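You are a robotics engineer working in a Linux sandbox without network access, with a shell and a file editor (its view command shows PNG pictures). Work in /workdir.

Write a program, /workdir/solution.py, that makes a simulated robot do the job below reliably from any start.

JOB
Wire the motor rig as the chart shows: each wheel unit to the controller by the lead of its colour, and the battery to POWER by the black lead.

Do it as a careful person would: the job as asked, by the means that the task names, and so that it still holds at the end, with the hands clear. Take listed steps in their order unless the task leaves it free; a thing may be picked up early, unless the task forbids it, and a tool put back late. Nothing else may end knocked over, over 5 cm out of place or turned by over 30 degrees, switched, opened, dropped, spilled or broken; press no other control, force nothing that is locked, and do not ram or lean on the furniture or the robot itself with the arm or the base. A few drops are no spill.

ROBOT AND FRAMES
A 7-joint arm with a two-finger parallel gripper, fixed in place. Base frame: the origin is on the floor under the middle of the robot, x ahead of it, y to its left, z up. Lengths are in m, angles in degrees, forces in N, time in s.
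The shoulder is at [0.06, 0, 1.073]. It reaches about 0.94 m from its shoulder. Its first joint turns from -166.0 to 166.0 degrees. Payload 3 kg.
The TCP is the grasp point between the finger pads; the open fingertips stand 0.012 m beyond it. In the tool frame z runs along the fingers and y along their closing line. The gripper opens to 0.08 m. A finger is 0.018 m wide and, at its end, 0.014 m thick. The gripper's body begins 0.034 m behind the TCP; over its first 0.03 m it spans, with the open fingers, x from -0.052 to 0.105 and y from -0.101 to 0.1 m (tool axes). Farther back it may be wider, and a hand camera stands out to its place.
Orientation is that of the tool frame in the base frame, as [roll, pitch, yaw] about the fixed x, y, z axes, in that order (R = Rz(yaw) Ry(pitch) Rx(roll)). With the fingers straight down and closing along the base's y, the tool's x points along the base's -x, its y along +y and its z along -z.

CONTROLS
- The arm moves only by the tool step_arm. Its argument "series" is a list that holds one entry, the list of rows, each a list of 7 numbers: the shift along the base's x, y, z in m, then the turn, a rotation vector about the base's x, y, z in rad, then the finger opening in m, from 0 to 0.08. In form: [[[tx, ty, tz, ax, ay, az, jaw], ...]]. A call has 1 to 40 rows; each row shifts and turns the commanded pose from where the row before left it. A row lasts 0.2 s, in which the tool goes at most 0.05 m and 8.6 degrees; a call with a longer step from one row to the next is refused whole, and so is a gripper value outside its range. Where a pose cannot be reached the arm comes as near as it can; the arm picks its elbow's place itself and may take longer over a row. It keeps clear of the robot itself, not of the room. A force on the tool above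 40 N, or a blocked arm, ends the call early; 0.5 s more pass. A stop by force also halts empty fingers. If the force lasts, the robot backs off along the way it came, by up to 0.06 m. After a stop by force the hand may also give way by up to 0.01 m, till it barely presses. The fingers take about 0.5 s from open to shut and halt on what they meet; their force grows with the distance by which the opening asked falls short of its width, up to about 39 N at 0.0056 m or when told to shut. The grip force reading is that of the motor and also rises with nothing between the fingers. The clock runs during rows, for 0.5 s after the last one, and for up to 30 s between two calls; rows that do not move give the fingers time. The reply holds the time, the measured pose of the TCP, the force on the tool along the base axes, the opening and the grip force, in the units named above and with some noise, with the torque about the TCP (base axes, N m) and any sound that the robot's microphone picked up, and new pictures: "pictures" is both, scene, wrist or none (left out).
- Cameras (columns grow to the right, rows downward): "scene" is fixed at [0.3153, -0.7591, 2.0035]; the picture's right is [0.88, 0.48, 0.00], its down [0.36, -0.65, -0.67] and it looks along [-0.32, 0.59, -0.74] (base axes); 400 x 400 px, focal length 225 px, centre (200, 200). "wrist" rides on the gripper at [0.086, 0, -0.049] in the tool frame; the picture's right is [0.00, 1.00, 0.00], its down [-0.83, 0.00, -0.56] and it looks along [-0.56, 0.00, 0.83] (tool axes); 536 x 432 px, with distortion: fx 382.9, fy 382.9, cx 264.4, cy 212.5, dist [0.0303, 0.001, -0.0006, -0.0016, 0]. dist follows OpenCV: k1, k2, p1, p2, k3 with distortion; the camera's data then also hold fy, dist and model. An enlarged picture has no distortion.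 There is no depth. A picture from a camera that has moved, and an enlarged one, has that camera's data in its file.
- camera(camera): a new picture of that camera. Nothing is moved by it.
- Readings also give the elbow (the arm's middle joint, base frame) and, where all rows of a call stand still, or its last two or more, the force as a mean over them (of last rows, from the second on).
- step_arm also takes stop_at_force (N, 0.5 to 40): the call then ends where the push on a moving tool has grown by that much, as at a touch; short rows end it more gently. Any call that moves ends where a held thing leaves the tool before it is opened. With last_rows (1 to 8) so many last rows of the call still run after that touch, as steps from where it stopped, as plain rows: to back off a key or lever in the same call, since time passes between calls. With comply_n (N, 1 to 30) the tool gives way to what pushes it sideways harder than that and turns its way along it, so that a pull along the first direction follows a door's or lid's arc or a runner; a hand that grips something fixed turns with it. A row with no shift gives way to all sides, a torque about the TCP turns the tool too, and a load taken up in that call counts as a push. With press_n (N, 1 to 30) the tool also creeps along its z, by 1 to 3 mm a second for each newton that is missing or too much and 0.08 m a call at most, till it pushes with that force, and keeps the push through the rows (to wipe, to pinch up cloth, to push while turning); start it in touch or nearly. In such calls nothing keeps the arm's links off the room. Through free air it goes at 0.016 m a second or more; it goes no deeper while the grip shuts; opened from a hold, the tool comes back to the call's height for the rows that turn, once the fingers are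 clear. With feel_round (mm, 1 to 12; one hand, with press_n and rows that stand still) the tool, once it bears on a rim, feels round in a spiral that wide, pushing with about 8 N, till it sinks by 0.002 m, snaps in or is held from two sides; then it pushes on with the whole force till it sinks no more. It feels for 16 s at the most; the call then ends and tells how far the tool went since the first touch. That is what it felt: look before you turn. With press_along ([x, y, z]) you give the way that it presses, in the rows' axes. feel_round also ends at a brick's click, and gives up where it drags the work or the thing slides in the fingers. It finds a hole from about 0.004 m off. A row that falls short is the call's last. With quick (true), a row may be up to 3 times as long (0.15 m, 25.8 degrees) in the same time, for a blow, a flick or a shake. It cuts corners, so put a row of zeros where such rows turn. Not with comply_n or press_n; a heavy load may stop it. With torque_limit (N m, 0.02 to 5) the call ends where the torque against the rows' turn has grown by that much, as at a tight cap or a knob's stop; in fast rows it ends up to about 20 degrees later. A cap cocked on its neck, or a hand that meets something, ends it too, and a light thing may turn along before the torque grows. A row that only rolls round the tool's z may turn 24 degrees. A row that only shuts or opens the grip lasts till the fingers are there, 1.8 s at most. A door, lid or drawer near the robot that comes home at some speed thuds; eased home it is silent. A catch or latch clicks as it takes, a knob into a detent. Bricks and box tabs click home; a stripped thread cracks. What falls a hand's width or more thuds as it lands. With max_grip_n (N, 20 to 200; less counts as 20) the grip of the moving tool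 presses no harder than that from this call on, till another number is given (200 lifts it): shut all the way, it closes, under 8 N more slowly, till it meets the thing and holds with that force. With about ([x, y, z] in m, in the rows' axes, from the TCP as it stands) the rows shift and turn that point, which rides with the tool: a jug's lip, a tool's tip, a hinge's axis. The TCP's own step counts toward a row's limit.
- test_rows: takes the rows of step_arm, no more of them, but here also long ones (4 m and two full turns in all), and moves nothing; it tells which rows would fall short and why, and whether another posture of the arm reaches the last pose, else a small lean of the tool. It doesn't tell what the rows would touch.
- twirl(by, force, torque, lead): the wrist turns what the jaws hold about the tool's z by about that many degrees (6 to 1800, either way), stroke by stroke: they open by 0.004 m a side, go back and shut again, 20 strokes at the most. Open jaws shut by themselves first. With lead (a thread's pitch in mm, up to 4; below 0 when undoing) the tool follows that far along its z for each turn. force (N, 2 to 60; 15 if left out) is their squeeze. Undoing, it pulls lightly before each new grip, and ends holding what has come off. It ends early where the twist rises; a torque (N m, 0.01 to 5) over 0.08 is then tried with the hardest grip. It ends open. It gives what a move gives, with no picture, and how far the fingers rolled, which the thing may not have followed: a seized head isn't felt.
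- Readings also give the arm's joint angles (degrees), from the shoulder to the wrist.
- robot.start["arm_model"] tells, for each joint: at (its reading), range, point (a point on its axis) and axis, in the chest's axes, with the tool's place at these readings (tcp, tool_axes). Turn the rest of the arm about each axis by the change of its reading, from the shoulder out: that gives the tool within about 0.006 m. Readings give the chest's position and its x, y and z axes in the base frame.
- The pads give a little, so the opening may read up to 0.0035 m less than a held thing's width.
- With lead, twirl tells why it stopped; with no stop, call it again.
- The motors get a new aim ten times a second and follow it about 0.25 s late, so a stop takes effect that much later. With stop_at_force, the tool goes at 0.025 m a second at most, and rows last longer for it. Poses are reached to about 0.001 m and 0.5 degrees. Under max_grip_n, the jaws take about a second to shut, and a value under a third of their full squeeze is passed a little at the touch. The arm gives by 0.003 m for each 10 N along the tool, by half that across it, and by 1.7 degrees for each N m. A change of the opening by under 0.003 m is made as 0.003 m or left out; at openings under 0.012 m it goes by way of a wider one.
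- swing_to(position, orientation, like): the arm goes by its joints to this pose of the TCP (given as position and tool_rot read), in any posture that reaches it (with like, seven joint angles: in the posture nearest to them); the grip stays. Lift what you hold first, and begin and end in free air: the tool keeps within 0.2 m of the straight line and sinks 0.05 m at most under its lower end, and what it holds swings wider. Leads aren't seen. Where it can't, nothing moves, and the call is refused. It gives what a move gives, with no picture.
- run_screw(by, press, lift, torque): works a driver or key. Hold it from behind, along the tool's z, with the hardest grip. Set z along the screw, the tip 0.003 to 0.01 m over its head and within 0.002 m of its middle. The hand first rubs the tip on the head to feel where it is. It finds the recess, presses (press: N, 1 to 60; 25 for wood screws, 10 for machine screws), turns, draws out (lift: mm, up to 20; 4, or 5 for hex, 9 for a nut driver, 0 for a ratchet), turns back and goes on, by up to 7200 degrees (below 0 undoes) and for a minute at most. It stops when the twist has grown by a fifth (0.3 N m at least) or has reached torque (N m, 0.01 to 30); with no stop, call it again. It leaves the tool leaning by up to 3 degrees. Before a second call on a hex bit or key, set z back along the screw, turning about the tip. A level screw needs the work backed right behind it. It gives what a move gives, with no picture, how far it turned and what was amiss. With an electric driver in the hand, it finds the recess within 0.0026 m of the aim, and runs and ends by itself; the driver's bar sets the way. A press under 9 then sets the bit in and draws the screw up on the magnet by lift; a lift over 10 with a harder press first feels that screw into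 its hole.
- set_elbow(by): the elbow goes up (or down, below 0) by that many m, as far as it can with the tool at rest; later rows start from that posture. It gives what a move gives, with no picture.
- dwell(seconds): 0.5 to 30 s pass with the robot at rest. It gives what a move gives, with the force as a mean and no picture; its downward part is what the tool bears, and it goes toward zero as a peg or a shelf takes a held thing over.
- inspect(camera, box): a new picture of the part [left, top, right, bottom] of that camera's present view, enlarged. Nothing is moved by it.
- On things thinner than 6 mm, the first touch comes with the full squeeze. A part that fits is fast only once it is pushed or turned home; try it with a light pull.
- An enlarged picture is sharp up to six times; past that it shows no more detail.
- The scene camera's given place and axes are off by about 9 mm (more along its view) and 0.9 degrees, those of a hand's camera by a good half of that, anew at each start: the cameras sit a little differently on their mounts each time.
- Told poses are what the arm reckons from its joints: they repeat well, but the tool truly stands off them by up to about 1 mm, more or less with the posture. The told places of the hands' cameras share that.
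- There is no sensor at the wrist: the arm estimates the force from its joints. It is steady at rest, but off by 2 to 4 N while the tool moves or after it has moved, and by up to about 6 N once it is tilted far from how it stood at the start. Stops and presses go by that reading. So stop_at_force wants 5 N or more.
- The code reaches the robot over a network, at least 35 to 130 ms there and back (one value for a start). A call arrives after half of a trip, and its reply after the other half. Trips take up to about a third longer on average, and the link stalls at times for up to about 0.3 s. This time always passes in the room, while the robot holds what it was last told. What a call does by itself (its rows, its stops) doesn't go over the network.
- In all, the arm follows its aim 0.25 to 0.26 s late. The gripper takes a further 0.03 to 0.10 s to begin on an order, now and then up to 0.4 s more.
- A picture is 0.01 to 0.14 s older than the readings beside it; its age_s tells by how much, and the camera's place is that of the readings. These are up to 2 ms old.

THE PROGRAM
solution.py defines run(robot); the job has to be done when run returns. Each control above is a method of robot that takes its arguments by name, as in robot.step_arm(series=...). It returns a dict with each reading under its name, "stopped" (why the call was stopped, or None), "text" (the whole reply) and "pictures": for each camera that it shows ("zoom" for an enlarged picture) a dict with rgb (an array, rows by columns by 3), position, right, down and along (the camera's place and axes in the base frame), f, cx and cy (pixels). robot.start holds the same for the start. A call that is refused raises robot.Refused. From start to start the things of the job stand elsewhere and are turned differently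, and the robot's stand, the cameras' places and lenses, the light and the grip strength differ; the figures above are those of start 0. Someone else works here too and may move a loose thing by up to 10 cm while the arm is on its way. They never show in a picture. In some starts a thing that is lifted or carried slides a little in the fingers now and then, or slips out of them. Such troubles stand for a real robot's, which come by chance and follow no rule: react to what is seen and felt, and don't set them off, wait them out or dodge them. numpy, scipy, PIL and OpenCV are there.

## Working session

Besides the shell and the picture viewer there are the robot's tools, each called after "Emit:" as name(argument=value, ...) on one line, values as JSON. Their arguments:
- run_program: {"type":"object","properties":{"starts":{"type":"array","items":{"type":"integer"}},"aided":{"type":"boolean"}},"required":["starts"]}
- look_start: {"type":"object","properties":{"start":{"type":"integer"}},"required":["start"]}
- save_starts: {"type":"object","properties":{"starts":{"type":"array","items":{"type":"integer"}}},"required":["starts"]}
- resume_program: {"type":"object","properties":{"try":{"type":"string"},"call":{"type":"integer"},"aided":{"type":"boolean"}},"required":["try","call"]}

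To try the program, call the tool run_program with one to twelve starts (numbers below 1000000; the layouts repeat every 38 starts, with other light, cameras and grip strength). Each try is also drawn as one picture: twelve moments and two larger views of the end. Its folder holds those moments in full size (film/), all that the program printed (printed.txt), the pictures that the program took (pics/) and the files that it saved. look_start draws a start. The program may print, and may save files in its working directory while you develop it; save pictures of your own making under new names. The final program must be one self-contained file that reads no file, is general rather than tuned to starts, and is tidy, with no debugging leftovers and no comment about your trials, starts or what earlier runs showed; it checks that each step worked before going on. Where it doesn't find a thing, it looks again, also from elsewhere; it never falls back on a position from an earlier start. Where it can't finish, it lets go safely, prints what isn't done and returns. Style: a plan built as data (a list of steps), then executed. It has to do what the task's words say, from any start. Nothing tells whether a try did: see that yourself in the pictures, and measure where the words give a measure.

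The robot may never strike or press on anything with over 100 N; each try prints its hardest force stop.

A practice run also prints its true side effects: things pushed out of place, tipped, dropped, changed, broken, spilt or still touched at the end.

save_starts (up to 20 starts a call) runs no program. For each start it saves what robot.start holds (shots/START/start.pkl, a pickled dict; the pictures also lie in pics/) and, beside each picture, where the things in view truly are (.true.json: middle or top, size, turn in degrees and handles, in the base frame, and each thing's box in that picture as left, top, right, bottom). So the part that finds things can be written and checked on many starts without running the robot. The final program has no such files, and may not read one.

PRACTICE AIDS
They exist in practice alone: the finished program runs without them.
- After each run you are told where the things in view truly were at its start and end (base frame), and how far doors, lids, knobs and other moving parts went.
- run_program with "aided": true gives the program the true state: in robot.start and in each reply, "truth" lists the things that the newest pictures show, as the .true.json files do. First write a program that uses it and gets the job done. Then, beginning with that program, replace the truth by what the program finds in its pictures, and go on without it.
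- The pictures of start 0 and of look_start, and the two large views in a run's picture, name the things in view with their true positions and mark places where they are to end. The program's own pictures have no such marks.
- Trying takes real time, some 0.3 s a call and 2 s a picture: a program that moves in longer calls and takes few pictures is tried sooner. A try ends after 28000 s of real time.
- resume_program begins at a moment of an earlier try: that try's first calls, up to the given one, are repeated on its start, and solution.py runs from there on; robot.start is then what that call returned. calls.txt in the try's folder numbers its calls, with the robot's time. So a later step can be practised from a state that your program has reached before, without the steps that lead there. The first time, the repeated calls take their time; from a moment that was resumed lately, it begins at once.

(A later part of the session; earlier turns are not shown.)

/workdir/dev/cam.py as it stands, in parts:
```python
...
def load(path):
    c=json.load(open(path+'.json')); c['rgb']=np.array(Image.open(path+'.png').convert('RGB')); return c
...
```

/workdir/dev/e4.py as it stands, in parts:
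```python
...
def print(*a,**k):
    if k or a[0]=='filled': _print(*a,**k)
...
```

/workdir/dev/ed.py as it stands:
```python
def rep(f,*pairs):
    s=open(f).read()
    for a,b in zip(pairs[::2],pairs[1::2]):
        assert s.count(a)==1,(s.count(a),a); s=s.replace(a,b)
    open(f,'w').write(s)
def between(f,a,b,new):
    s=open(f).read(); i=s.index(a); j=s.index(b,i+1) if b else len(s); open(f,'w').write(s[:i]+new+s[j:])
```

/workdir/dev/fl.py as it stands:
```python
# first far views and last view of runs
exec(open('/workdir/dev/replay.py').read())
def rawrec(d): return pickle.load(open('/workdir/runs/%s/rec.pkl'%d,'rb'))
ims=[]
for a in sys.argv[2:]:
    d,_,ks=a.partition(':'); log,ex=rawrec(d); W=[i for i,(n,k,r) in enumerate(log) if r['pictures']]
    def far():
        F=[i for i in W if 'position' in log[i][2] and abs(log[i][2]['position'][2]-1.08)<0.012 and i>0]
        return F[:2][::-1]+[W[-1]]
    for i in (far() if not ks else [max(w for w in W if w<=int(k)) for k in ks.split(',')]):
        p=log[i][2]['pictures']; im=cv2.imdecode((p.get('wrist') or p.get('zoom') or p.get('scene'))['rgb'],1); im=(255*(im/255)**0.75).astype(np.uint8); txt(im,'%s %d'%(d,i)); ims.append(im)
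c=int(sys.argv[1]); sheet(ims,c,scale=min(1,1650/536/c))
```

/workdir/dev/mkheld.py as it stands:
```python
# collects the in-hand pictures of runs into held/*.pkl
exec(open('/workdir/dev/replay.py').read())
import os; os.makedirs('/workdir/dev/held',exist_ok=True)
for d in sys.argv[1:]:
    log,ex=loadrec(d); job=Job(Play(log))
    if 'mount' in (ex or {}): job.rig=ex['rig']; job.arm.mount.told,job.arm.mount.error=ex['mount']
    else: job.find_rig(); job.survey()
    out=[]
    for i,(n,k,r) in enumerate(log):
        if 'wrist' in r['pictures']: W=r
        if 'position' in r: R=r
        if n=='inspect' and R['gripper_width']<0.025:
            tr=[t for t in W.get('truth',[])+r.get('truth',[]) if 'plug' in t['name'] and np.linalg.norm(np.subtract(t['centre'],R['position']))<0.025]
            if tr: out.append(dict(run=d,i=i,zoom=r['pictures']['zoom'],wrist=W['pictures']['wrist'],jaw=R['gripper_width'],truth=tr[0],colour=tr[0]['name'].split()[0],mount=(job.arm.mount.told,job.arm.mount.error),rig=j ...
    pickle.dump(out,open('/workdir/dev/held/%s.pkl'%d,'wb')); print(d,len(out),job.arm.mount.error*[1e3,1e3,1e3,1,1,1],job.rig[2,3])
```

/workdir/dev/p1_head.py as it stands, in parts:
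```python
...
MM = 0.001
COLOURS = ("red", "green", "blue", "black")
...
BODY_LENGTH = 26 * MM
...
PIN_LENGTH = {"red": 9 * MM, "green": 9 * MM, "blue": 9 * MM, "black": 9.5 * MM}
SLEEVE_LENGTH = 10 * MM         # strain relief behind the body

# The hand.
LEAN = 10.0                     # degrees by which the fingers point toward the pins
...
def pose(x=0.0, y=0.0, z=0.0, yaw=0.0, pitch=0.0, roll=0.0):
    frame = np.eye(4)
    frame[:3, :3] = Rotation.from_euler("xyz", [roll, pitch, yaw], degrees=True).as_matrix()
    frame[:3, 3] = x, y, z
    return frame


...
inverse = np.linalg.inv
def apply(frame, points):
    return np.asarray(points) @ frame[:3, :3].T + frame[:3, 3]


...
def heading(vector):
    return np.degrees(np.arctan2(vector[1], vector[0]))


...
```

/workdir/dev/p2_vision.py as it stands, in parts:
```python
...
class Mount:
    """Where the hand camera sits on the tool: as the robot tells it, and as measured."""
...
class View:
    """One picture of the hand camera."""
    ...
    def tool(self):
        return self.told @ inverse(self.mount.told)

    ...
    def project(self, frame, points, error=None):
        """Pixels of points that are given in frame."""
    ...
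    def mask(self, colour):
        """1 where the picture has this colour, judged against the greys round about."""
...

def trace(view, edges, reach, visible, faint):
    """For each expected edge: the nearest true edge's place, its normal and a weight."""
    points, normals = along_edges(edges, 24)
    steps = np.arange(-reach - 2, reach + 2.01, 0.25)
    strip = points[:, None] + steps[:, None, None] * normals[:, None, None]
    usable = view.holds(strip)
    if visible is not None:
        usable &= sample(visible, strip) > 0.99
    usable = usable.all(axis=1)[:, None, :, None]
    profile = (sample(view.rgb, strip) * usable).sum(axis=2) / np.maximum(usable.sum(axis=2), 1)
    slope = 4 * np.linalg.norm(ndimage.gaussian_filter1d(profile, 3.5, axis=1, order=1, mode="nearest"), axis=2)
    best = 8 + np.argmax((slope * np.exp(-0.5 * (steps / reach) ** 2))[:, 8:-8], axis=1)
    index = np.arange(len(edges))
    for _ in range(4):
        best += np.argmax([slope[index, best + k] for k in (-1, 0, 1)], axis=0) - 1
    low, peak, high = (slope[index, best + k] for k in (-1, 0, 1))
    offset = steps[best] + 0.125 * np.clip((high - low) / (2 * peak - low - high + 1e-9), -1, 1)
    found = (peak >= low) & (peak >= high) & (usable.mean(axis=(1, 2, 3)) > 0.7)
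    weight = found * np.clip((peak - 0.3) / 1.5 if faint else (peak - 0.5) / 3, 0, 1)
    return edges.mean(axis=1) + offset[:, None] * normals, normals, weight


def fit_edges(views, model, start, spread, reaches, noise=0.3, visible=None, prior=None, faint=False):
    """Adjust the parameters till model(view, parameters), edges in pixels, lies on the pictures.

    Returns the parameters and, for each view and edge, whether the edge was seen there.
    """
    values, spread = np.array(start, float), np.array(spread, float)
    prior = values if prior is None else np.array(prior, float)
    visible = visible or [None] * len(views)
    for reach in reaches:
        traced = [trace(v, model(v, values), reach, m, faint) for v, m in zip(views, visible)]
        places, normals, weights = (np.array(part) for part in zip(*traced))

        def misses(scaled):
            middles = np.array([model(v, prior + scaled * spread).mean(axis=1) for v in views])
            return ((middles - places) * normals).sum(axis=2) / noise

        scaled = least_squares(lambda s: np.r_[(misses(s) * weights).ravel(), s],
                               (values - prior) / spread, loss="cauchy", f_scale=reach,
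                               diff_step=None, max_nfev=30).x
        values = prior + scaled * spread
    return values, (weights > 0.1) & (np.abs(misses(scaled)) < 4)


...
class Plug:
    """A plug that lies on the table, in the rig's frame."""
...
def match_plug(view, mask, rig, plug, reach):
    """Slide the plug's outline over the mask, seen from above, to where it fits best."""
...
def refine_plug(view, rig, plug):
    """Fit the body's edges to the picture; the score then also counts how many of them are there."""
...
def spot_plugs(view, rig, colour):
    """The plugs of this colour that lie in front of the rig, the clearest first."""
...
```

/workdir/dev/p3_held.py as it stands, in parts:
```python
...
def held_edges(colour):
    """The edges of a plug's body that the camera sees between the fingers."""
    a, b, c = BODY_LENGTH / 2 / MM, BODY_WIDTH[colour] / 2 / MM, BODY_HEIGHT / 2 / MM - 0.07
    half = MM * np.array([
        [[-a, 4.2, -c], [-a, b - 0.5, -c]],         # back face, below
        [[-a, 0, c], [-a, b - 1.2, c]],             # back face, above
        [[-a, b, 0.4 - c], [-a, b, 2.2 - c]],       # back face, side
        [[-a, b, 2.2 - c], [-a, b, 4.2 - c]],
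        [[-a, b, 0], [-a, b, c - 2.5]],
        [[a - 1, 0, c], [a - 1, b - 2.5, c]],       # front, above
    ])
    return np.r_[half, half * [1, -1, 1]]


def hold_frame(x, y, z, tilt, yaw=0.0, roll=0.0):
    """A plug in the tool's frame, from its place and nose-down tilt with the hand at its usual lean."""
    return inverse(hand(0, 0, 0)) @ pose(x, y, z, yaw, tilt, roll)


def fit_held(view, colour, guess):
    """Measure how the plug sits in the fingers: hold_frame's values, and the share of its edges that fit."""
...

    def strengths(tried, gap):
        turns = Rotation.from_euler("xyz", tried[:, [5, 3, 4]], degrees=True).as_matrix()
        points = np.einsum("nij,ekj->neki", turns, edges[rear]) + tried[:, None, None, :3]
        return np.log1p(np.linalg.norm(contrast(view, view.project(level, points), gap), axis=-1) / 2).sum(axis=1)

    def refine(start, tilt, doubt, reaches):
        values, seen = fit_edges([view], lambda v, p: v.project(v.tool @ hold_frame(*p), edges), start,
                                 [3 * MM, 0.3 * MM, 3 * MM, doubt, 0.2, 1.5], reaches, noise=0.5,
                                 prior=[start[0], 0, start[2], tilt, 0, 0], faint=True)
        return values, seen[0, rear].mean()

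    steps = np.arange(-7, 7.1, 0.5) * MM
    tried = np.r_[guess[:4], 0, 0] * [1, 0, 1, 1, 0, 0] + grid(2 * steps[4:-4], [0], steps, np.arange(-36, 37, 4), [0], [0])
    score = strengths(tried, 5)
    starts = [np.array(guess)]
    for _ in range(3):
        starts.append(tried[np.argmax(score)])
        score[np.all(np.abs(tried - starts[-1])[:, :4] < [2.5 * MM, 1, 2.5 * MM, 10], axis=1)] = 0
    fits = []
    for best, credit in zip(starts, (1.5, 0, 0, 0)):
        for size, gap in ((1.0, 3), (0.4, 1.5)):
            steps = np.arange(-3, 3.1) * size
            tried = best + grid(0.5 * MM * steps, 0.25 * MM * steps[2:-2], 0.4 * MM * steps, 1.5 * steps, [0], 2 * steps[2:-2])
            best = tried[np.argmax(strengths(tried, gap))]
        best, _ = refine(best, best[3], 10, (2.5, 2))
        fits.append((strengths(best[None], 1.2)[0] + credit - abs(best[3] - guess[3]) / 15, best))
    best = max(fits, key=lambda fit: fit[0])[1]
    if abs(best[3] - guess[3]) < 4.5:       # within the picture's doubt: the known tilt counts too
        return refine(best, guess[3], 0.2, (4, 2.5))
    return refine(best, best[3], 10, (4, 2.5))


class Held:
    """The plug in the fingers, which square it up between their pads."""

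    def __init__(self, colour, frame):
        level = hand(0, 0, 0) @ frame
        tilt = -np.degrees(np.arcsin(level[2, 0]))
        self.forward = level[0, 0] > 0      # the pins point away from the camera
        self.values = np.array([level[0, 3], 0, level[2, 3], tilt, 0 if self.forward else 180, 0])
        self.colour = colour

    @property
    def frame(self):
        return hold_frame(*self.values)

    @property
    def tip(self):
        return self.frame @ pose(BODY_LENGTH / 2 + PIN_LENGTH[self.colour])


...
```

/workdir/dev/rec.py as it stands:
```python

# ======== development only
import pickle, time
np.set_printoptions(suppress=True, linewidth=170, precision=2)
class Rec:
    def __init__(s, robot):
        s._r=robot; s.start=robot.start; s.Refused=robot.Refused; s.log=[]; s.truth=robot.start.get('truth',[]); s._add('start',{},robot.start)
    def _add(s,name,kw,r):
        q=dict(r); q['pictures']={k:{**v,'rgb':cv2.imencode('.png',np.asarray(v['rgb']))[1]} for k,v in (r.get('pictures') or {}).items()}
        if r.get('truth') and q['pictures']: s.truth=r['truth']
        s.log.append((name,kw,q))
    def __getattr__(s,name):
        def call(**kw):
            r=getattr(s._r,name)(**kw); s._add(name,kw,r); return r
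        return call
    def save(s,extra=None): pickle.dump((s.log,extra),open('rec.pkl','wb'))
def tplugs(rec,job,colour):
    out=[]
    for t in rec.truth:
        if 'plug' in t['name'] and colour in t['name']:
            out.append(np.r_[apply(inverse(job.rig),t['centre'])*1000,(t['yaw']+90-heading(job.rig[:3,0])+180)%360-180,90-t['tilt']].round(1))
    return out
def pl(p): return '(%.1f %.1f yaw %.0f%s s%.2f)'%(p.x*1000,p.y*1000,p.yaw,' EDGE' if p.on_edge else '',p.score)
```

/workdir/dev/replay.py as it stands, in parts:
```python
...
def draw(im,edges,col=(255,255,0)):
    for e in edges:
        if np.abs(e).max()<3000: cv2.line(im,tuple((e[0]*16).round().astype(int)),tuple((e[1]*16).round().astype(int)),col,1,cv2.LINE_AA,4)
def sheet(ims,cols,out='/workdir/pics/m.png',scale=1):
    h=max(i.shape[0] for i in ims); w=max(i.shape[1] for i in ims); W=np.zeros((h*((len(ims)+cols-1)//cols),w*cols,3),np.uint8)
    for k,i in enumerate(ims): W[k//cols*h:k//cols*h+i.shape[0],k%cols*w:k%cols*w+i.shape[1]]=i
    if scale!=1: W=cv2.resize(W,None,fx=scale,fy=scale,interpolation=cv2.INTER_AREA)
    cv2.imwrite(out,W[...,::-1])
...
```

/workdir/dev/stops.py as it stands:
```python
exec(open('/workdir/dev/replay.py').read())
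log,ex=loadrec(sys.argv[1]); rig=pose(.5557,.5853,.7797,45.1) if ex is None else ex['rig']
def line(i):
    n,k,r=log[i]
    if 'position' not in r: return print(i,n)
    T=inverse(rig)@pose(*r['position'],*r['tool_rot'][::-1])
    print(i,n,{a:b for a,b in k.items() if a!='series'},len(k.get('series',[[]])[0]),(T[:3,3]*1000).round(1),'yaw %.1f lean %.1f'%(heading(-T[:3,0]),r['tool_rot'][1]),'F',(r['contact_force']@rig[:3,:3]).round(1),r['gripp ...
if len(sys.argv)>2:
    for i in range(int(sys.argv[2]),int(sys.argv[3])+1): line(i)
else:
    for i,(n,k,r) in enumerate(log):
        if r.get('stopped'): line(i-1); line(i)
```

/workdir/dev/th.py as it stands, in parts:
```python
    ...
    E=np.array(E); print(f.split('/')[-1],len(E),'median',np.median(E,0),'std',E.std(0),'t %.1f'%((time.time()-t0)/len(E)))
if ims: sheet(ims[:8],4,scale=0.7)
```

View /workdir/pics/m.png

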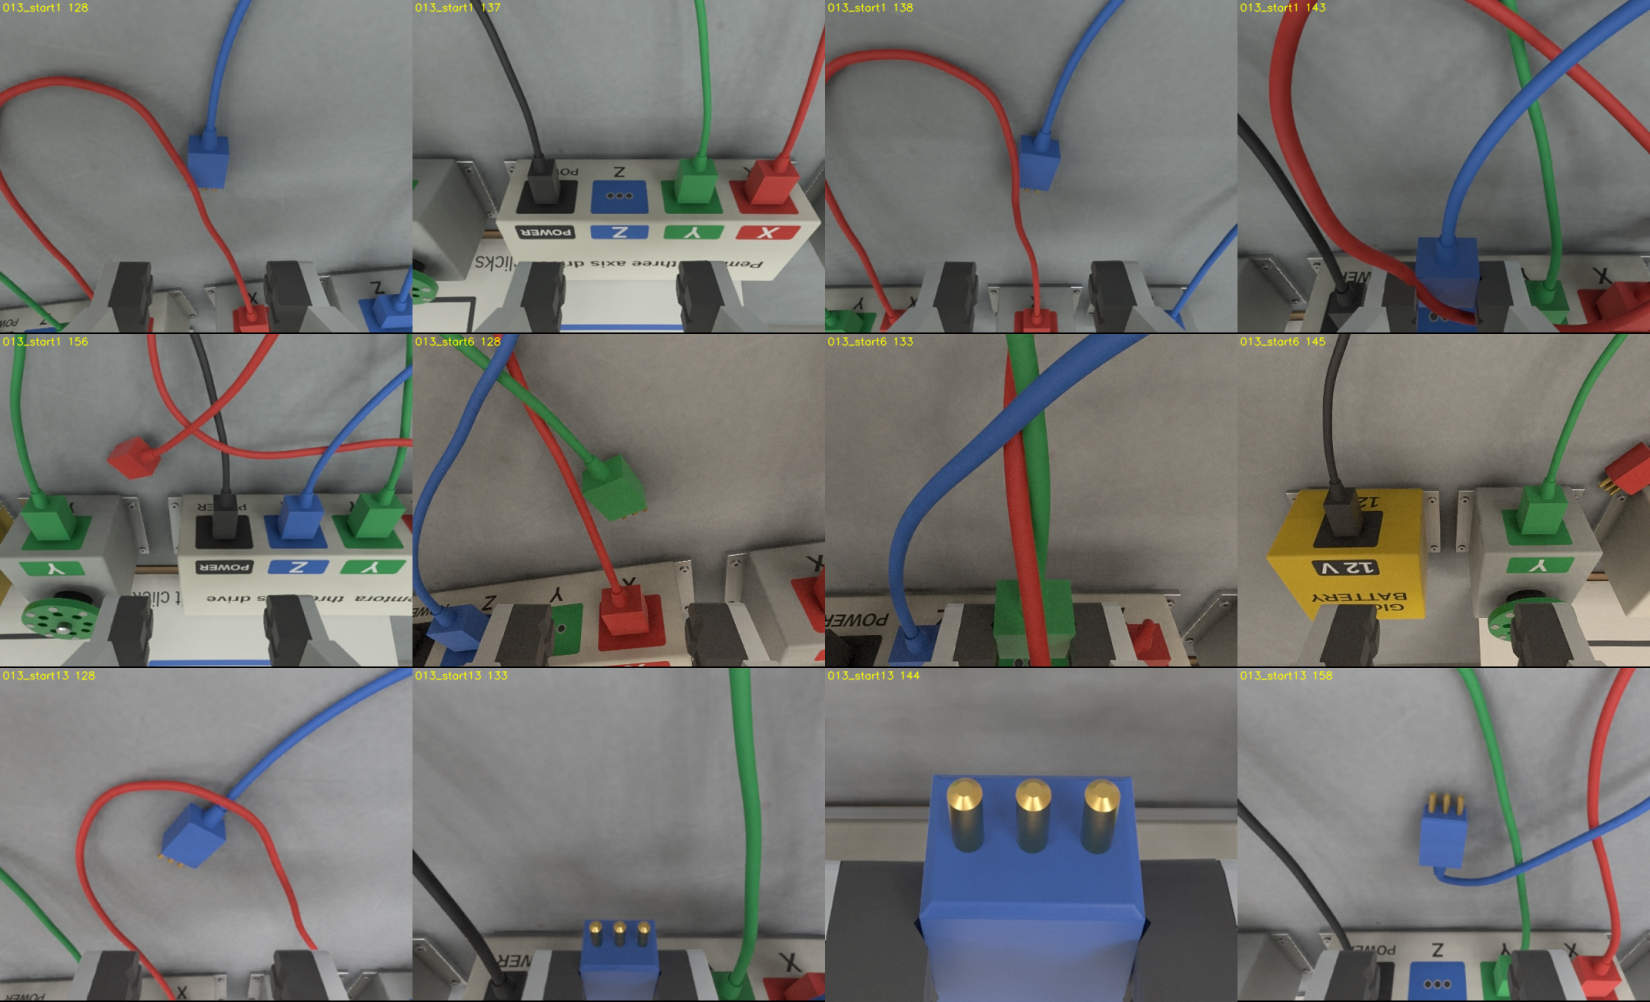

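```bash
cd /workdir/dev; python3 fl.py 5 013_start2:110,116,123,129,153 013_start4:9,15,38,44 013_start7:111,117,141 013_start1:59,65 013_start13:190; show(){ sed -n "/^\[$2\]/,/^\[$3\]/p" ../runs/013_start$1/log.txt | grep -E "saw|picked|hold" | cut -c1-120; }; show 2 109 166; show 4 8 15; show 4 37 44; show 7 110 117;  show 7 140 145; show 1 58 75; python3 stops.py 013_start2 155 157;  python3 stops.py 013_start7 143 145; python3 stops.py 013_start1 130 132; python3 mkheld.py 013_start{1,2,3,4,5,6,7,13} >/dev/null; python3 th.py '013*'; python3 fl.py 5 013_start2:110,116,123,129,153 013_start4:9,15,38,44 013_start7:111,117,141 013_start1:59,65 013_start13:190
```

```text
[110]   saw green (-121.5 -130.9 yaw -18 s0.96) [-122.  -130.2  -32.9  -18.     0. ]
[114]   picked None 0.0191 35.7 [  1.62   0.   -10.8    0.31   0.     0.  ]
[123]   saw green (-83.4 -180.2 yaw -22 s0.77) [ -88.1 -179.7  -29.9  -22.   -12. ]
[127]   picked None 0.0192 35.9 [  1.49   0.   -11.13   0.02   0.     0.  ]
[136]   saw green (-101.5 -176.6 yaw -15 s0.75) [-100.8 -176.9  -30.9  -15.   -10. ]
[140]   picked None 0.0191 36.4 [  1.41   0.   -11.44   0.21   0.     0.  ]
[142]   hold [ 2.86  0.09 -9.01 -9.97 -0.07  0.08] err [-0.51 -0.05  0.63] -0.0 yaw -1.0
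[153]   saw blue (-199.3 111.5 yaw -7 s0.94) [-12.8 275.6  -0.2  -0.    0. ] [-199.6  111.7  -33.1   -6.     1. ]
[163]   saw blue (-191.1 107.8 yaw -55 s0.93) [-12.8 275.6  -0.2  -0.    0. ] [-191.1  108.9  -33.1  -56.     0. ]
[167]   picked None 0.0191 36.2 [  1.76   0.   -11.6   -0.16   0.     0.  ]
[169]   hold [  1.7    0.12 -11.43  -0.58  -0.07   0.26] err [0.15 0.22 0.16] -0.6 yaw -1.0
[8]   saw red (-90.2 104.0 yaw -8 s0.95) (-105.0 5.0 yaw -11 s0.94) [-90.7 104.6 -33.   -9.1   0. ]
[8]   saw green (-91.8 -85.2 yaw 21 s0.93)
[8]   saw blue (-59.7 190.4 yaw -3 s0.95) (-53.3 290.3 yaw -0 s0.89) [-53.  290.6 -32.9  -4.1   0. ] [-59.5 190.9 -32.9 
[8]   saw black
[8]   saw red (-105.1 5.0 yaw -5 s0.91) (-90.3 104.0 yaw -11 s0.89) [-90.7 104.6 -33.   -9.1   0. ]
[8]   saw green (-60.5 -180.2 yaw 17 s0.95) (-91.7 -85.3 yaw 18 s0.94)
[8]   saw blue [-53.  290.6 -32.9  -4.1   0. ] [-59.5 190.9 -32.9  -4.1   0. ]
[8]   saw black (-75.6 -324.4 yaw 38 s0.89) (-136.4 -245.1 yaw 40 s0.87)
[9]   saw green (-60.7 -180.5 yaw 18 s0.96) [-92.4 -84.9 -33.   17.9   0. ] [ -60.7 -180.4  -33.    17.9    0. ]
[13]   picked None 0.0187 39.2 [  1.79   0.   -10.94   0.1    0.     0.  ]
[38]   saw blue (-52.6 290.2 yaw -4 s0.96) [-53.  290.6 -32.9  -4.1   0. ] [-59.5 190.9 -32.9  -4.1   0. ]
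[42]   picked None 0.02 0.8 [  2.45   0.   -10.75  -0.2    0.     0.  ]
[111]   saw blue (-93.4 191.9 yaw -2 s0.96) [-13.4 277.6  -0.   -0.   -1. ] [-93.4 192.1 -33.1  -2.    0. ]
[115]   picked None 0.019 42.7 [  0.91   0.   -10.51   0.     0.     0.  ]
[141]   saw red (-130.9 119.2 yaw -173 s0.93) [-130.2  120.   -33.1    7.     0. ] [-12.8  71.9  -0.1  -0.    0. ]
[59]   saw green (-106.8 -4.2 yaw -12 s0.96) [-107.6   -3.9  -33.3  -11.1    0. ] [-128.9 -102.8  -33.2  -13.1    0. ]
[63]   picked None 0.0192 36.1 [  1.68   0.   -11.01   0.01   0.     0.  ]
[65]   hold [  2.34   0.07 -11.4    3.5   -0.     0.25] err [ 0.35 -0.11 -0.18] 3.5 yaw -0.1
[77]   saw red (-70.4 143.3 yaw -9 s0.96) [-70.6 143.1 -33.4  -9.1   0. ] [-13.4  70.2  -0.3  -0.1   0. ]
[81]   picked None 0.0192 35.6 [  1.96   0.   -11.34   0.     0.     0.  ]
[83]   hold [  1.87   0.04 -10.98  -0.29  -0.02   0.08] err [-0.34 -0.09  0.83] -0.3 yaw -0.1
[94]   saw black (-62.5 -184.2 yaw -5 s0.96) [-13.6 -68.3  -0.3  -0.1   0. ] [ -62.6 -183.6  -33.2   -5.1    0. ]
[98]   picked None 0.0132 36.1 [  1.64   0.   -11.     0.     0.     0.  ]
[100]   hold [  1.26   0.12 -10.12  -1.64  -0.04   0.5 ] err [ 0.04 -0.08  0.22] -0.6 yaw -1.1
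[111]   saw green (-127.5 -103.6 yaw -13 s0.92) [-14.2  24.3  -0.3  -0.1  -1. ] [-128.2 -103.6  -33.2  -12.1    2. ]
[115]   picked None 0.0192 35.9 [  1.28   0.   -10.66   0.01   0.     0.  ]
[117]   hold [  1.32  -0.13 -10.33  -0.21   0.05  -0.7 ] err [ 0.41 -0.25  0.14] 0.1 yaw -0.1
[128]   saw blue (-157.1 171.1 yaw -17 s0.93) [-13.8 276.   -0.4  -0.1   0. ] [-156.8  171.5  -33.4  -17.1    0. ]
[138]   saw blue (-158.2 172.4 yaw -12 s0.88) [-13.8 276.   -0.4  -0.1   0. ] [-158.2  173.   -33.4  -12.1    0. ]
[142]   picked None 0.0194 36.1 [  1.65   0.   -10.93   0.01   0.     0.  ]
[144]   hold [  2.45   0.23 -10.76   0.13  -0.02   0.91] err [-0.63 -0.03 -0.19] -0.8 yaw -0.1
155 step_arm {'stop_at_force': 7} 8 [-200.8  112.1  -21.2] yaw -6.6 lean 10.0 F [-0.1  0.8 -0. ] 0.0315 252.6  
156 step_arm {} 2 [-201.3  111.   -21.4] yaw -6.6 lean 10.0 F [-0.9  1.2 -0.9] 0.0302 253.8  
157 step_arm {} 4 [-201.1  111.    42.4] yaw -6.6 lean 10.0 F [ 0.8 -0.2 -3.4] 0.0319 255.1  
143 step_arm {'stop_at_force': 7} 8 [-128.8  119.7  -21.9] yaw 6.8 lean 10.0 F [-0.7  2.5 -1. ] 0.0311 230.9  
144 step_arm {} 2 [-128.9  119.7  -21.9] yaw 6.8 lean 10.0 F [-0.6  2.6 -0.9] 0.019 232.1  
145 step_arm {} 4 [-129.3  120.    42.2] yaw 6.8 lean 9.9 F [ 0.4  2.8 -1.4] 0.019 233.4  
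130 step_arm {'stop_at_force': 7} 8 [-158.7  171.3  -21.7] yaw -17.3 lean 10.1 F [ 0.9 -0.6  3.4] 0.0312 212.8  
131 step_arm {} 2 [-158.5  171.4  -20.8] yaw -17.2 lean 10.3 F [-0.3 -0.4  6.2] 0.0211 218.5  
132 step_arm {} 4 [-158.2  171.7   41.5] yaw -17.1 lean 10.1 F [ 1.1  0.8 -1.5] 0.0211 219.9  
  65 green [  2.3   0.1 -11.4   3.5  -0.    0.3] q1.00 [ 0.4 -0.1 -0.2  3.5 -0. ]
013_start1.pkl 7 median [-0.26 -0.07  0.16  0.07 -0.07] std [0.41 0.1  0.39 1.3  0.09] t 0.6
013_start13.pkl 9 median [-0.    0.27 -0.02 -0.02 -0.15] std [ 0.39  0.33  0.44  0.96 56.61] t 0.6
013_start2.pkl 8 median [-0.29 -0.04  0.31 -0.28 -0.06] std [0.26 0.37 0.34 0.23 0.52] t 0.6
  83 black [  2.1  -0.  -11.7   1.8   0.   -0.1] q1.00 [ 0.4  0.4 -0.2  2.  -0.2]
013_start3.pkl 8 median [ 0.1   0.46  0.69 -0.26 -0.03] std [0.33 0.36 0.43 1.02 0.54] t 0.6
013_start4.pkl 8 median [-0.13 -0.02  0.19 -0.57  0.01] std [0.39 0.44 0.38 0.17 0.62] t 0.6
  82 green [  2.2   0.  -11.4  -1.2  -0.    0.1] q1.00 [ 0.8 -0.7 -0.4  2.6 -0.1]
  99 black [  1.3  -0.1 -10.8   2.    0.   -0.2] q1.00 [ 0.8 -0.2 -0.1  2.  -0.8]
  116 black [  2.4  -0.  -10.8   2.3   0.   -0.2] q1.00 [ 0.2 -0.1 -0.1  2.3  0.1]
013_start5.pkl 8 median [ 0.57  0.01 -0.01  0.49  0.03] std [0.46 0.33 0.39 1.35 0.66] t 0.6
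  32 blue [  2.3  -0.  -10.6  -0.3  -0.   -0.1] q1.00 [-0.6 -0.2 -1.4 -0.3  0.2]
  49 black [  2.8   0.1 -11.1   2.6  -0.   -0. ] q1.00 [-0.5 -0.1 -1.8  3.   0.1]
013_start6.pkl 8 median [-0.78 -0.14 -0.99 -0.32  0.46] std [0.3  0.37 0.39 1.14 0.38] t 0.6
  82 black [  2.    0.  -12.    2.5  -0.    0.1] q1.00 [ 0.  -0.5 -0.5  2.6 -0.1]
  100 green [  3.2   0.  -12.6   3.5   0.    0.1] q1.00 [ 0.4 -0.2 -0.5  3.4 -0.1]
013_start7.pkl 8 median [-0.34 -0.22  0.13 -0.12 -0.12] std [0.35 0.26 0.36 1.44 0.24] t 0.6
```

View /workdir/pics/m.png

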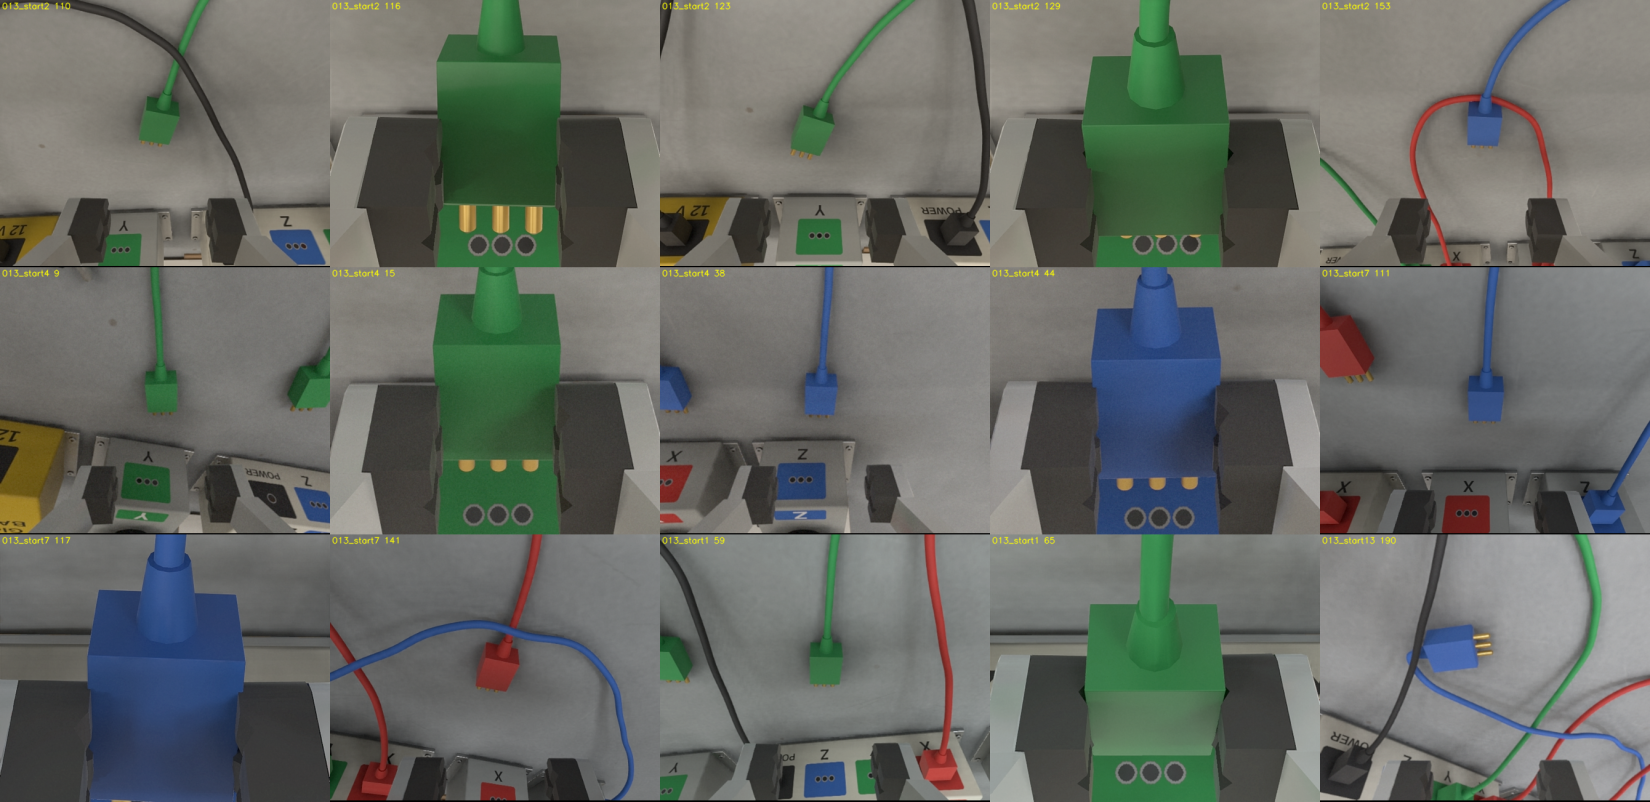

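```bash
cd /workdir/dev; cat > th3.py <<'E'
src=open('/workdir/dev/replay.py').read(); exec(src)
import inspect
t=open('/workdir/dev/p2_vision.py').read(); t=t[t.index('def trace'):t.index('def fit_edges')]
exec(t.replace("    slope = 4","    m=profile.mean(axis=1,keepdims=True)+1; profile=m*(profile/m)**G/G\n    slope = 4"))
U=np.array([1e3,1e3,1e3,1,1,1]); S=[]; G=1
for f in sorted(glob.glob('/workdir/dev/held/013*.pkl')):
    for h in pickle.load(open(f,'rb')):
        m=Mount(); m.told,m.error=h['mount']; v=View(h['zoom'],m,h['jaw']); val,q=fit_held(v,h['colour'],np.array([2,0,-10.5,0,0,0])/U)
        P=v.tool@hold_frame(*val); e=np.degrees(np.arcsin(-P[2,0]))-90+h['truth']['tilt']
        if abs(val[3])>5 or abs(e)>4: print(h['run'],h['i'],val*U,q,round(e,1),(apply(P,[-0.0005,0,0])-h['truth']['centre'])@h['rig'][:3,:3]*1000)
        if abs(e)<5: S.append((h,v,val,val[3]-e))
for G in (1,2.2):
  for name,idx in (('all',[0,1,2,3,4,5]),('nofront',[0,1,2,3,4]),('lowside',[0,1,2,3]),('padside',[0,1,4])):
    R={}
    for h,v,val,tt in S:
        E=held_edges(h['colour'])[idx+[i+6 for i in idx]]
        p,seen=fit_edges([v],lambda v,p:v.project(v.tool@hold_frame(*p),E),val,[3*MM,.3*MM,3*MM,10,.2,1.5],(4,2.5),noise=.5,faint=True)
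        R.setdefault(h['colour'],[]).append(p[3]-tt)
    print(G,name,*['%s %.1f±%.1f'%(c,np.mean(r),np.std(r)) for c,r in sorted(R.items())])
E
python3 th3.py
```

```text
013_start13 49 [  2.17  -0.13 -10.5    7.03   0.    -3.77] 1.0 -0.2 [-0.19  0.52  0.39]
013_start13 197 [  4.32   0.05 -12.96  -6.06   0.12   1.92] 1.0 -0.2 [ 0.6  -0.13 -0.04]
013_start2 116 [  3.7    0.15 -17.14 -33.92   0.05   1.84] 1.0 -0.2 [-0.08 -0.25  0.28]
013_start2 129 [ -2.84  -0.18  -8.44 -12.44   0.16  -0.74] 1.0 0.3 [-0.32 -0.09  0.5 ]
013_start2 142 [ 2.86  0.09 -9.01 -9.97 -0.07  0.08] 1.0 -0.1 [-0.55 -0.03  0.48]
013_start3 49 [ 0.72  0.14 -9.87  5.38 -0.06  1.31] 1.0 -0.6 [-0.32  0.32  1.2 ]
013_start4 15 [  1.99   0.05 -17.48 -17.03   0.01   0.56] 1.0 -0.1 [ 0.43  0.44 -0.01]
013_start4 44 [  2.81  -0.07 -14.31 -18.75   0.01  -0.56] 1.0 -0.5 [0.07 0.32 0.54]
013_start5 133 [  3.68   0.02 -11.91 -14.23  -0.06  -0.11] 1.0 -0.4 [ 0.86 -0.43  0.07]
013_start6 134 [ 0.61  0.11 -9.08  5.79 -0.03 -0.15] 1.0 -0.2 [-1.07  0.53 -1.16]
013_start7 31 [  3.34  -0.02 -12.77  -6.22   0.03   0.77] 1.0 -0.6 [-0.41 -0.42  0.49]
013_start7 117 [  3.41   0.28 -13.37 -23.15  -0.21   1.73] 1.0 -0.4 [-0.04 -0.14  0.02]
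013_start7 157 [  0.73  -0.09 -11.06  -5.85   0.06  -0.01] 1.0 0.1 [-0.28  0.24  0.13]
1 all black 0.7±1.4 blue -0.1±0.6 green 0.4±1.4 red -0.5±0.2
1 nofront black 1.1±1.0 blue -0.1±0.5 green 0.4±1.0 red -0.3±0.5
1 lowside black 1.1±1.0 blue 0.1±0.7 green 0.6±1.0 red 0.0±0.5
1 padside black 1.1±1.0 blue -0.3±0.5 green 0.2±1.0 red -0.5±0.5
2.2 all black 0.8±1.3 blue -0.1±0.7 green 0.5±1.4 red -0.4±0.3
2.2 nofront black 1.1±1.0 blue 0.1±0.6 green 0.5±0.9 red 0.0±0.5
2.2 lowside black 1.1±1.0 blue 0.3±0.7 green 0.7±1.0 red 0.1±0.6
2.2 padside black 1.2±1.0 blue 0.1±0.5 green 0.5±0.9 red -0.0±0.5
```

```bash
cd /workdir/dev; sed -i 's/sheet(ims\[:8\],4,scale=0.7)/sheet([i[60:,100:440] for i in ims[:10]],5)/' th.py; python3 th.py 013_start1 013_start5 013_start7 013_start6 013_start3 >/dev/null
```

```text
(no output)
```

View /workdir/pics/m.png

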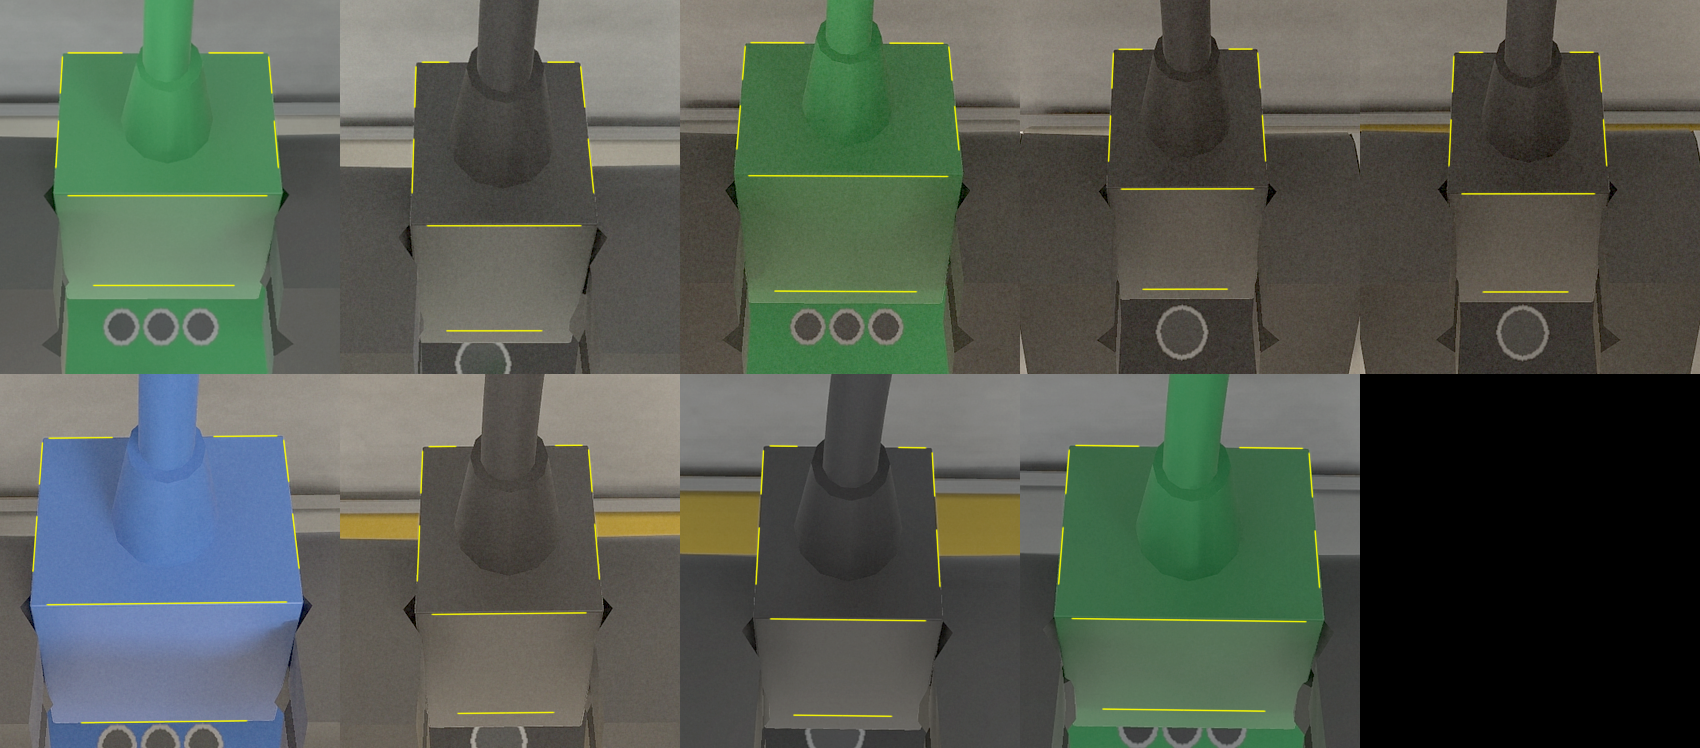

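```bash
cd /workdir/dev; python3 - <<'E'
from ed import *
rep('p2_vision.py','def trace(view, edges, reach, visible, faint):','def trace(view, edges, reach, visible):',
'np.clip((peak - 0.3) / 1.5 if faint else (peak - 0.5) / 3, 0, 1)','np.clip((peak - 0.5) / 3, 0, 1)',
'visible=None, prior=None, faint=False):','visible=None, prior=None):','reach, m, faint) for','reach, m) for')
between('p3_held.py','    def refine(start','    steps = np.arange(-7','''    def refine(start, doubt, reaches, used):
        return fit_edges([view], lambda v, p: v.project(v.tool @ hold_frame(*p), edges[used]), start,
                         [3 * MM, 0.3 * MM, 3 * MM, doubt, 0.2, 1.5], reaches, noise=0.5, prior=start * [1, 0, 1, 1, 0, 0])

''')
between('p3_held.py','        best, _ = refine(best','class Held','''        best, seen = refine(best, 10, (2.5, 2), rear)
        fits.append((strengths(best[None], 1.2)[0] + credit - abs(best[3] - guess[3]) / 15, best, seen.mean()))
    _, best, share = max(fits, key=lambda fit: fit[0])

    # The back face alone gives the tilt to a few degrees; the front edge, or else the known tilt, settles it.
    if abs(best[3] - guess[3]) < 4.5:
        change = 0.7 * (guess[3] - best[3])
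        corner = edges[0, 0] * [1, 0, 1]
        best[:3] += apply(pose(pitch=best[3]), corner) - apply(pose(pitch=best[3] + change), corner)
        best[3] += change
    return refine(best, 1.0, (8, 3), ~rear | (edges[:, 0, 1] != 0))[0], share


''')
E
python3 th.py '01[23]*' | cut -c1-110
cat > hv.py <<'E'
# hover / wide views with truth
def rawrec(d): return pickle.load(open('/workdir/runs/%s/rec.pkl'%d,'rb'))
def getview(log,ex,i):
    m=Mount(); m.told,m.error=ex['mount']; r=log[i][2]; p=dict(r['pictures'].get('wrist') or r['pictures']['zoom']); p['rgb']=cv2.imdecode(p['rgb'],1)
    j=max(k for k in range(i+1) if 'gripper_width' in log[k][2]); return View(p,m,log[j][2]['gripper_width'])
def truths(r,rig):
    return [(t['name'].split()[0],*apply(inverse(rig),t['centre']),(t['yaw']+90-heading(rig[:3,0])+180)%360-180,90-t['tilt']) for t in r.get('truth',[]) if 'plug' in t['name']]
E
python3 - <<'E'
exec(open('/workdir/dev/replay.py').read()); exec(open('/workdir/dev/hv.py').read())
for d,i,c in (('013_start13',128,'blue'),('013_start7',141,'red')):
    log,ex=rawrec(d); v=getview(log,ex,i); rig=ex['rig']; t=[t for t in truths(log[i][2],rig) if t[0]==c and t[3]<-0.02][0]
    print([pl(p) for p in spot_plugs(v,rig,c)])
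    for a in (0,180): 
        p=match_plug(v,v.mask(c),rig,Plug(c,t[1],t[2],t[4]+a,False,0),0.005); print(pl(p),pl(refine_plug(v,rig,p)))
E
```

```text
012_start0.pkl 9 median [-0.26  0.89  0.13 -0.37  0.1 ] std [0.46 0.32 0.41 0.16 0.51] t 0.6
  233 black [  2.8   0.  -11.3  -0.7  -0.    0. ] q1.00 [-0.  -0.3 -0.4  2.5 -0.1]
012_start10.pkl 11 median [-0.25 -0.25  0.36 -0.57 -0.02] std [0.36 0.32 0.35 1.2  0.57] t 0.6
  15 black [  3.6   0.  -11.2  -0.3  -0.1  -0.2] q1.00 [-0.   0.1 -0.6  2.7 -0.1]
  61 black [  1.8   0.  -11.2   5.8  -0.    0. ] q1.00 [ 0.3 -0.1 -1.6  5.8 -0. ]
  168 black [  1.5  -0.  -12.4   8.7   0.    0.1] q0.90 [-0.6 -0.1 -2.4  8.7  0.1]
  219 black [  2.   -0.  -12.8  11.7   0.   -0.8] q1.00 [ 0.4 -0.4 -2.3 11.7  0.4]
012_start13.pkl 19 median [-0.   -0.07  0.05  0.57 -0.02] std [0.32 0.24 0.89 3.29 0.45] t 0.6
013_start1.pkl 7 median [-0.18 -0.07  0.18 -0.38 -0.07] std [0.3  0.1  0.35 0.31 0.09] t 0.6
  49 red [  2.1  -0.1 -10.2   5.4   0.   -3.8] q1.00 [-0.2  0.5  0.7 -1.9 -0.1]
013_start13.pkl 9 median [ 0.16  0.29  0.27 -0.28 -0.11] std [ 0.29  0.33  0.33  0.72 56.6 ] t 0.6
013_start2.pkl 8 median [-0.22 -0.04  0.25 -0.49 -0.07] std [0.22 0.37 0.31 0.2  0.52] t 0.6
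  15 green [  1.5  -0.1 -10.6  -2.    0.1   0.1] q1.00 [ 0.4  0.7  1.4 -1.  -0.8]
013_start3.pkl 8 median [ 0.12  0.46  0.64 -0.66 -0.04] std [0.29 0.36 0.42 0.25 0.54] t 0.6
013_start4.pkl 8 median [-0.12 -0.02  0.2  -0.67  0.01] std [0.36 0.44 0.39 0.11 0.62] t 0.6
  82 green [  2.1   0.  -11.4  -0.4  -0.   -0.1] q1.00 [ 0.7 -0.7 -0.4  3.5 -0.1]
013_start5.pkl 8 median [ 0.44  0.03  0.43 -0.64  0.03] std [0.41 0.33 0.32 1.4  0.65] t 0.6
  32 blue [  2.3  -0.  -10.7  -0.4  -0.   -0.1] q1.00 [-0.6 -0.2 -1.4 -0.4  0.2]
  67 green [  2.3   0.1 -11.5  -0.6   0.   -0. ] q1.00 [-0.5 -0.2 -1.3 -0.7  0.7]
013_start6.pkl 8 median [-0.79 -0.14 -0.97 -0.47  0.46] std [0.27 0.37 0.29 0.23 0.39] t 0.6
013_start7.pkl 8 median [-0.28 -0.22  0.24 -0.59 -0.1 ] std [0.28 0.26 0.24 0.22 0.24] t 0.6
['(-180.3 92.8 yaw 142 s0.89)']
(-179.8 92.7 yaw -38 s0.89) (-179.5 92.2 yaw -38 s0.92)
(-180.8 93.2 yaw 142 s0.84) (-180.3 92.8 yaw 142 s0.89)
['(-130.9 119.2 yaw -173 s0.93)']
(-130.2 119.5 yaw 7 s0.90) (-129.9 119.4 yaw 7 s0.95)
(-130.7 119.5 yaw -173 s0.85) (-130.8 119.3 yaw -173 s0.92)
```

```bash
cd /workdir/dev; python3 - <<'E'
from ed import *
between('p3_held.py','    # The back face alone','class Held','''    # The back face alone gives the tilt to a few degrees; the front edge, or else the known tilt, settles it.
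    likely = 0.3 * best[3] + 0.7 * guess[3] if abs(best[3] - guess[3]) < 4.5 else best[3]
    corner = edges[0, 0] * [1, 0, 1]
    tried = np.array([[*(best[:3] + apply(pose(pitch=best[3]), corner) - apply(pose(pitch=tilt), corner)), tilt, *best[4:]]
                      for tilt in likely + np.arange(-5, 5.1, 0.25)])
    score = np.maximum(strengths(tried, 1.5, ~rear), 3.0) - ((tried[:, 3] - likely) / 4) ** 2
    return refine(tried[np.argmax(score)], 1.0, (4, 2.5), ~rear | (edges[:, 0, 1] != 0))[0], share


''')
rep('p3_held.py','def strengths(tried, gap):','def strengths(tried, gap, used=rear):','turns, edges[rear])','turns, edges[used])','[[a - 1, 0, c], [a - 1, b - 2.5, c]],       #','[[a - 0.4, 0, c], [a - 0.4, b - 2.5, c]],   #')
open('p3_held.py','a').write('''# ---------------------------------------------------------------- the order of the work

def lead_shape(right, left):
    """Points along a springy lead whose plugs are at these frames."""
    start, end = (apply(frame, [-BODY_LENGTH / 2, 0, 0])[:2] for frame in (right, left))
    along = (np.arange(40) + 0.5) / 40
    even = np.radians((heading(right[:3, 0]) + 180) * (1 - along) + heading(left[:3, 0]) * along)

    def points(bends):
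        angles = even + np.sin(np.pi * np.outer(along, [1, 2])) @ bends
        return start + np.cumsum(np.c_[np.cos(angles), np.sin(angles)], axis=0) * LEAD_LENGTH / 40

    return points(least_squares(lambda bends: points(bends)[-1] - end, [0.0, 0.0]).x)


''')
rep('p1_head.py','''behind the body
''','''behind the body
LEAD_LENGTH = 0.42
''')
E
python3 th.py '013*' | cut -c1-110 | grep -v median; python3 - <<'E'
exec(open('/workdir/dev/replay.py').read()); exec(open('/workdir/dev/hv.py').read())
ims=[]
for d in ('013_start3','013_start4','013_start7'):
    log,ex=rawrec(d); v=getview(log,ex,len(log)-1); rig=ex['rig']; im=v.rgb.astype(np.uint8)
    for c in COLOURS:
        ys=sorted(y for k,_,y in ex['ys'] if k==c); P=lead_shape(*[pose(-0.013,y) for y in ys]); s=np.minimum(np.arange(40),np.arange(40)[::-1])/40*.42
        q=v.project(rig,np.c_[P,-0.038*np.clip(s/0.13,0,1)]); draw(im,np.stack([q[:-1],q[1:]],1))
    ims.append(im)
sheet(ims,3)
E
```

```text
  15 green [  1.5  -0.1 -10.8  -1.4   0.1   0.1] q1.00 [ 0.5  0.7  1.3 -0.4 -0.8]
  32 blue [  2.4  -0.  -10.8   0.1  -0.   -0.1] q1.00 [-0.5 -0.2 -1.5  0.2  0.2]
  67 green [  2.4   0.1 -11.6  -0.    0.   -0. ] q1.00 [-0.4 -0.2 -1.4 -0.1  0.7]
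  134 green [ 0.9  0.1 -9.3  5.9 -0.   0.1] q1.00 [-0.8  0.6 -1.3 -0.1  0.9]
```

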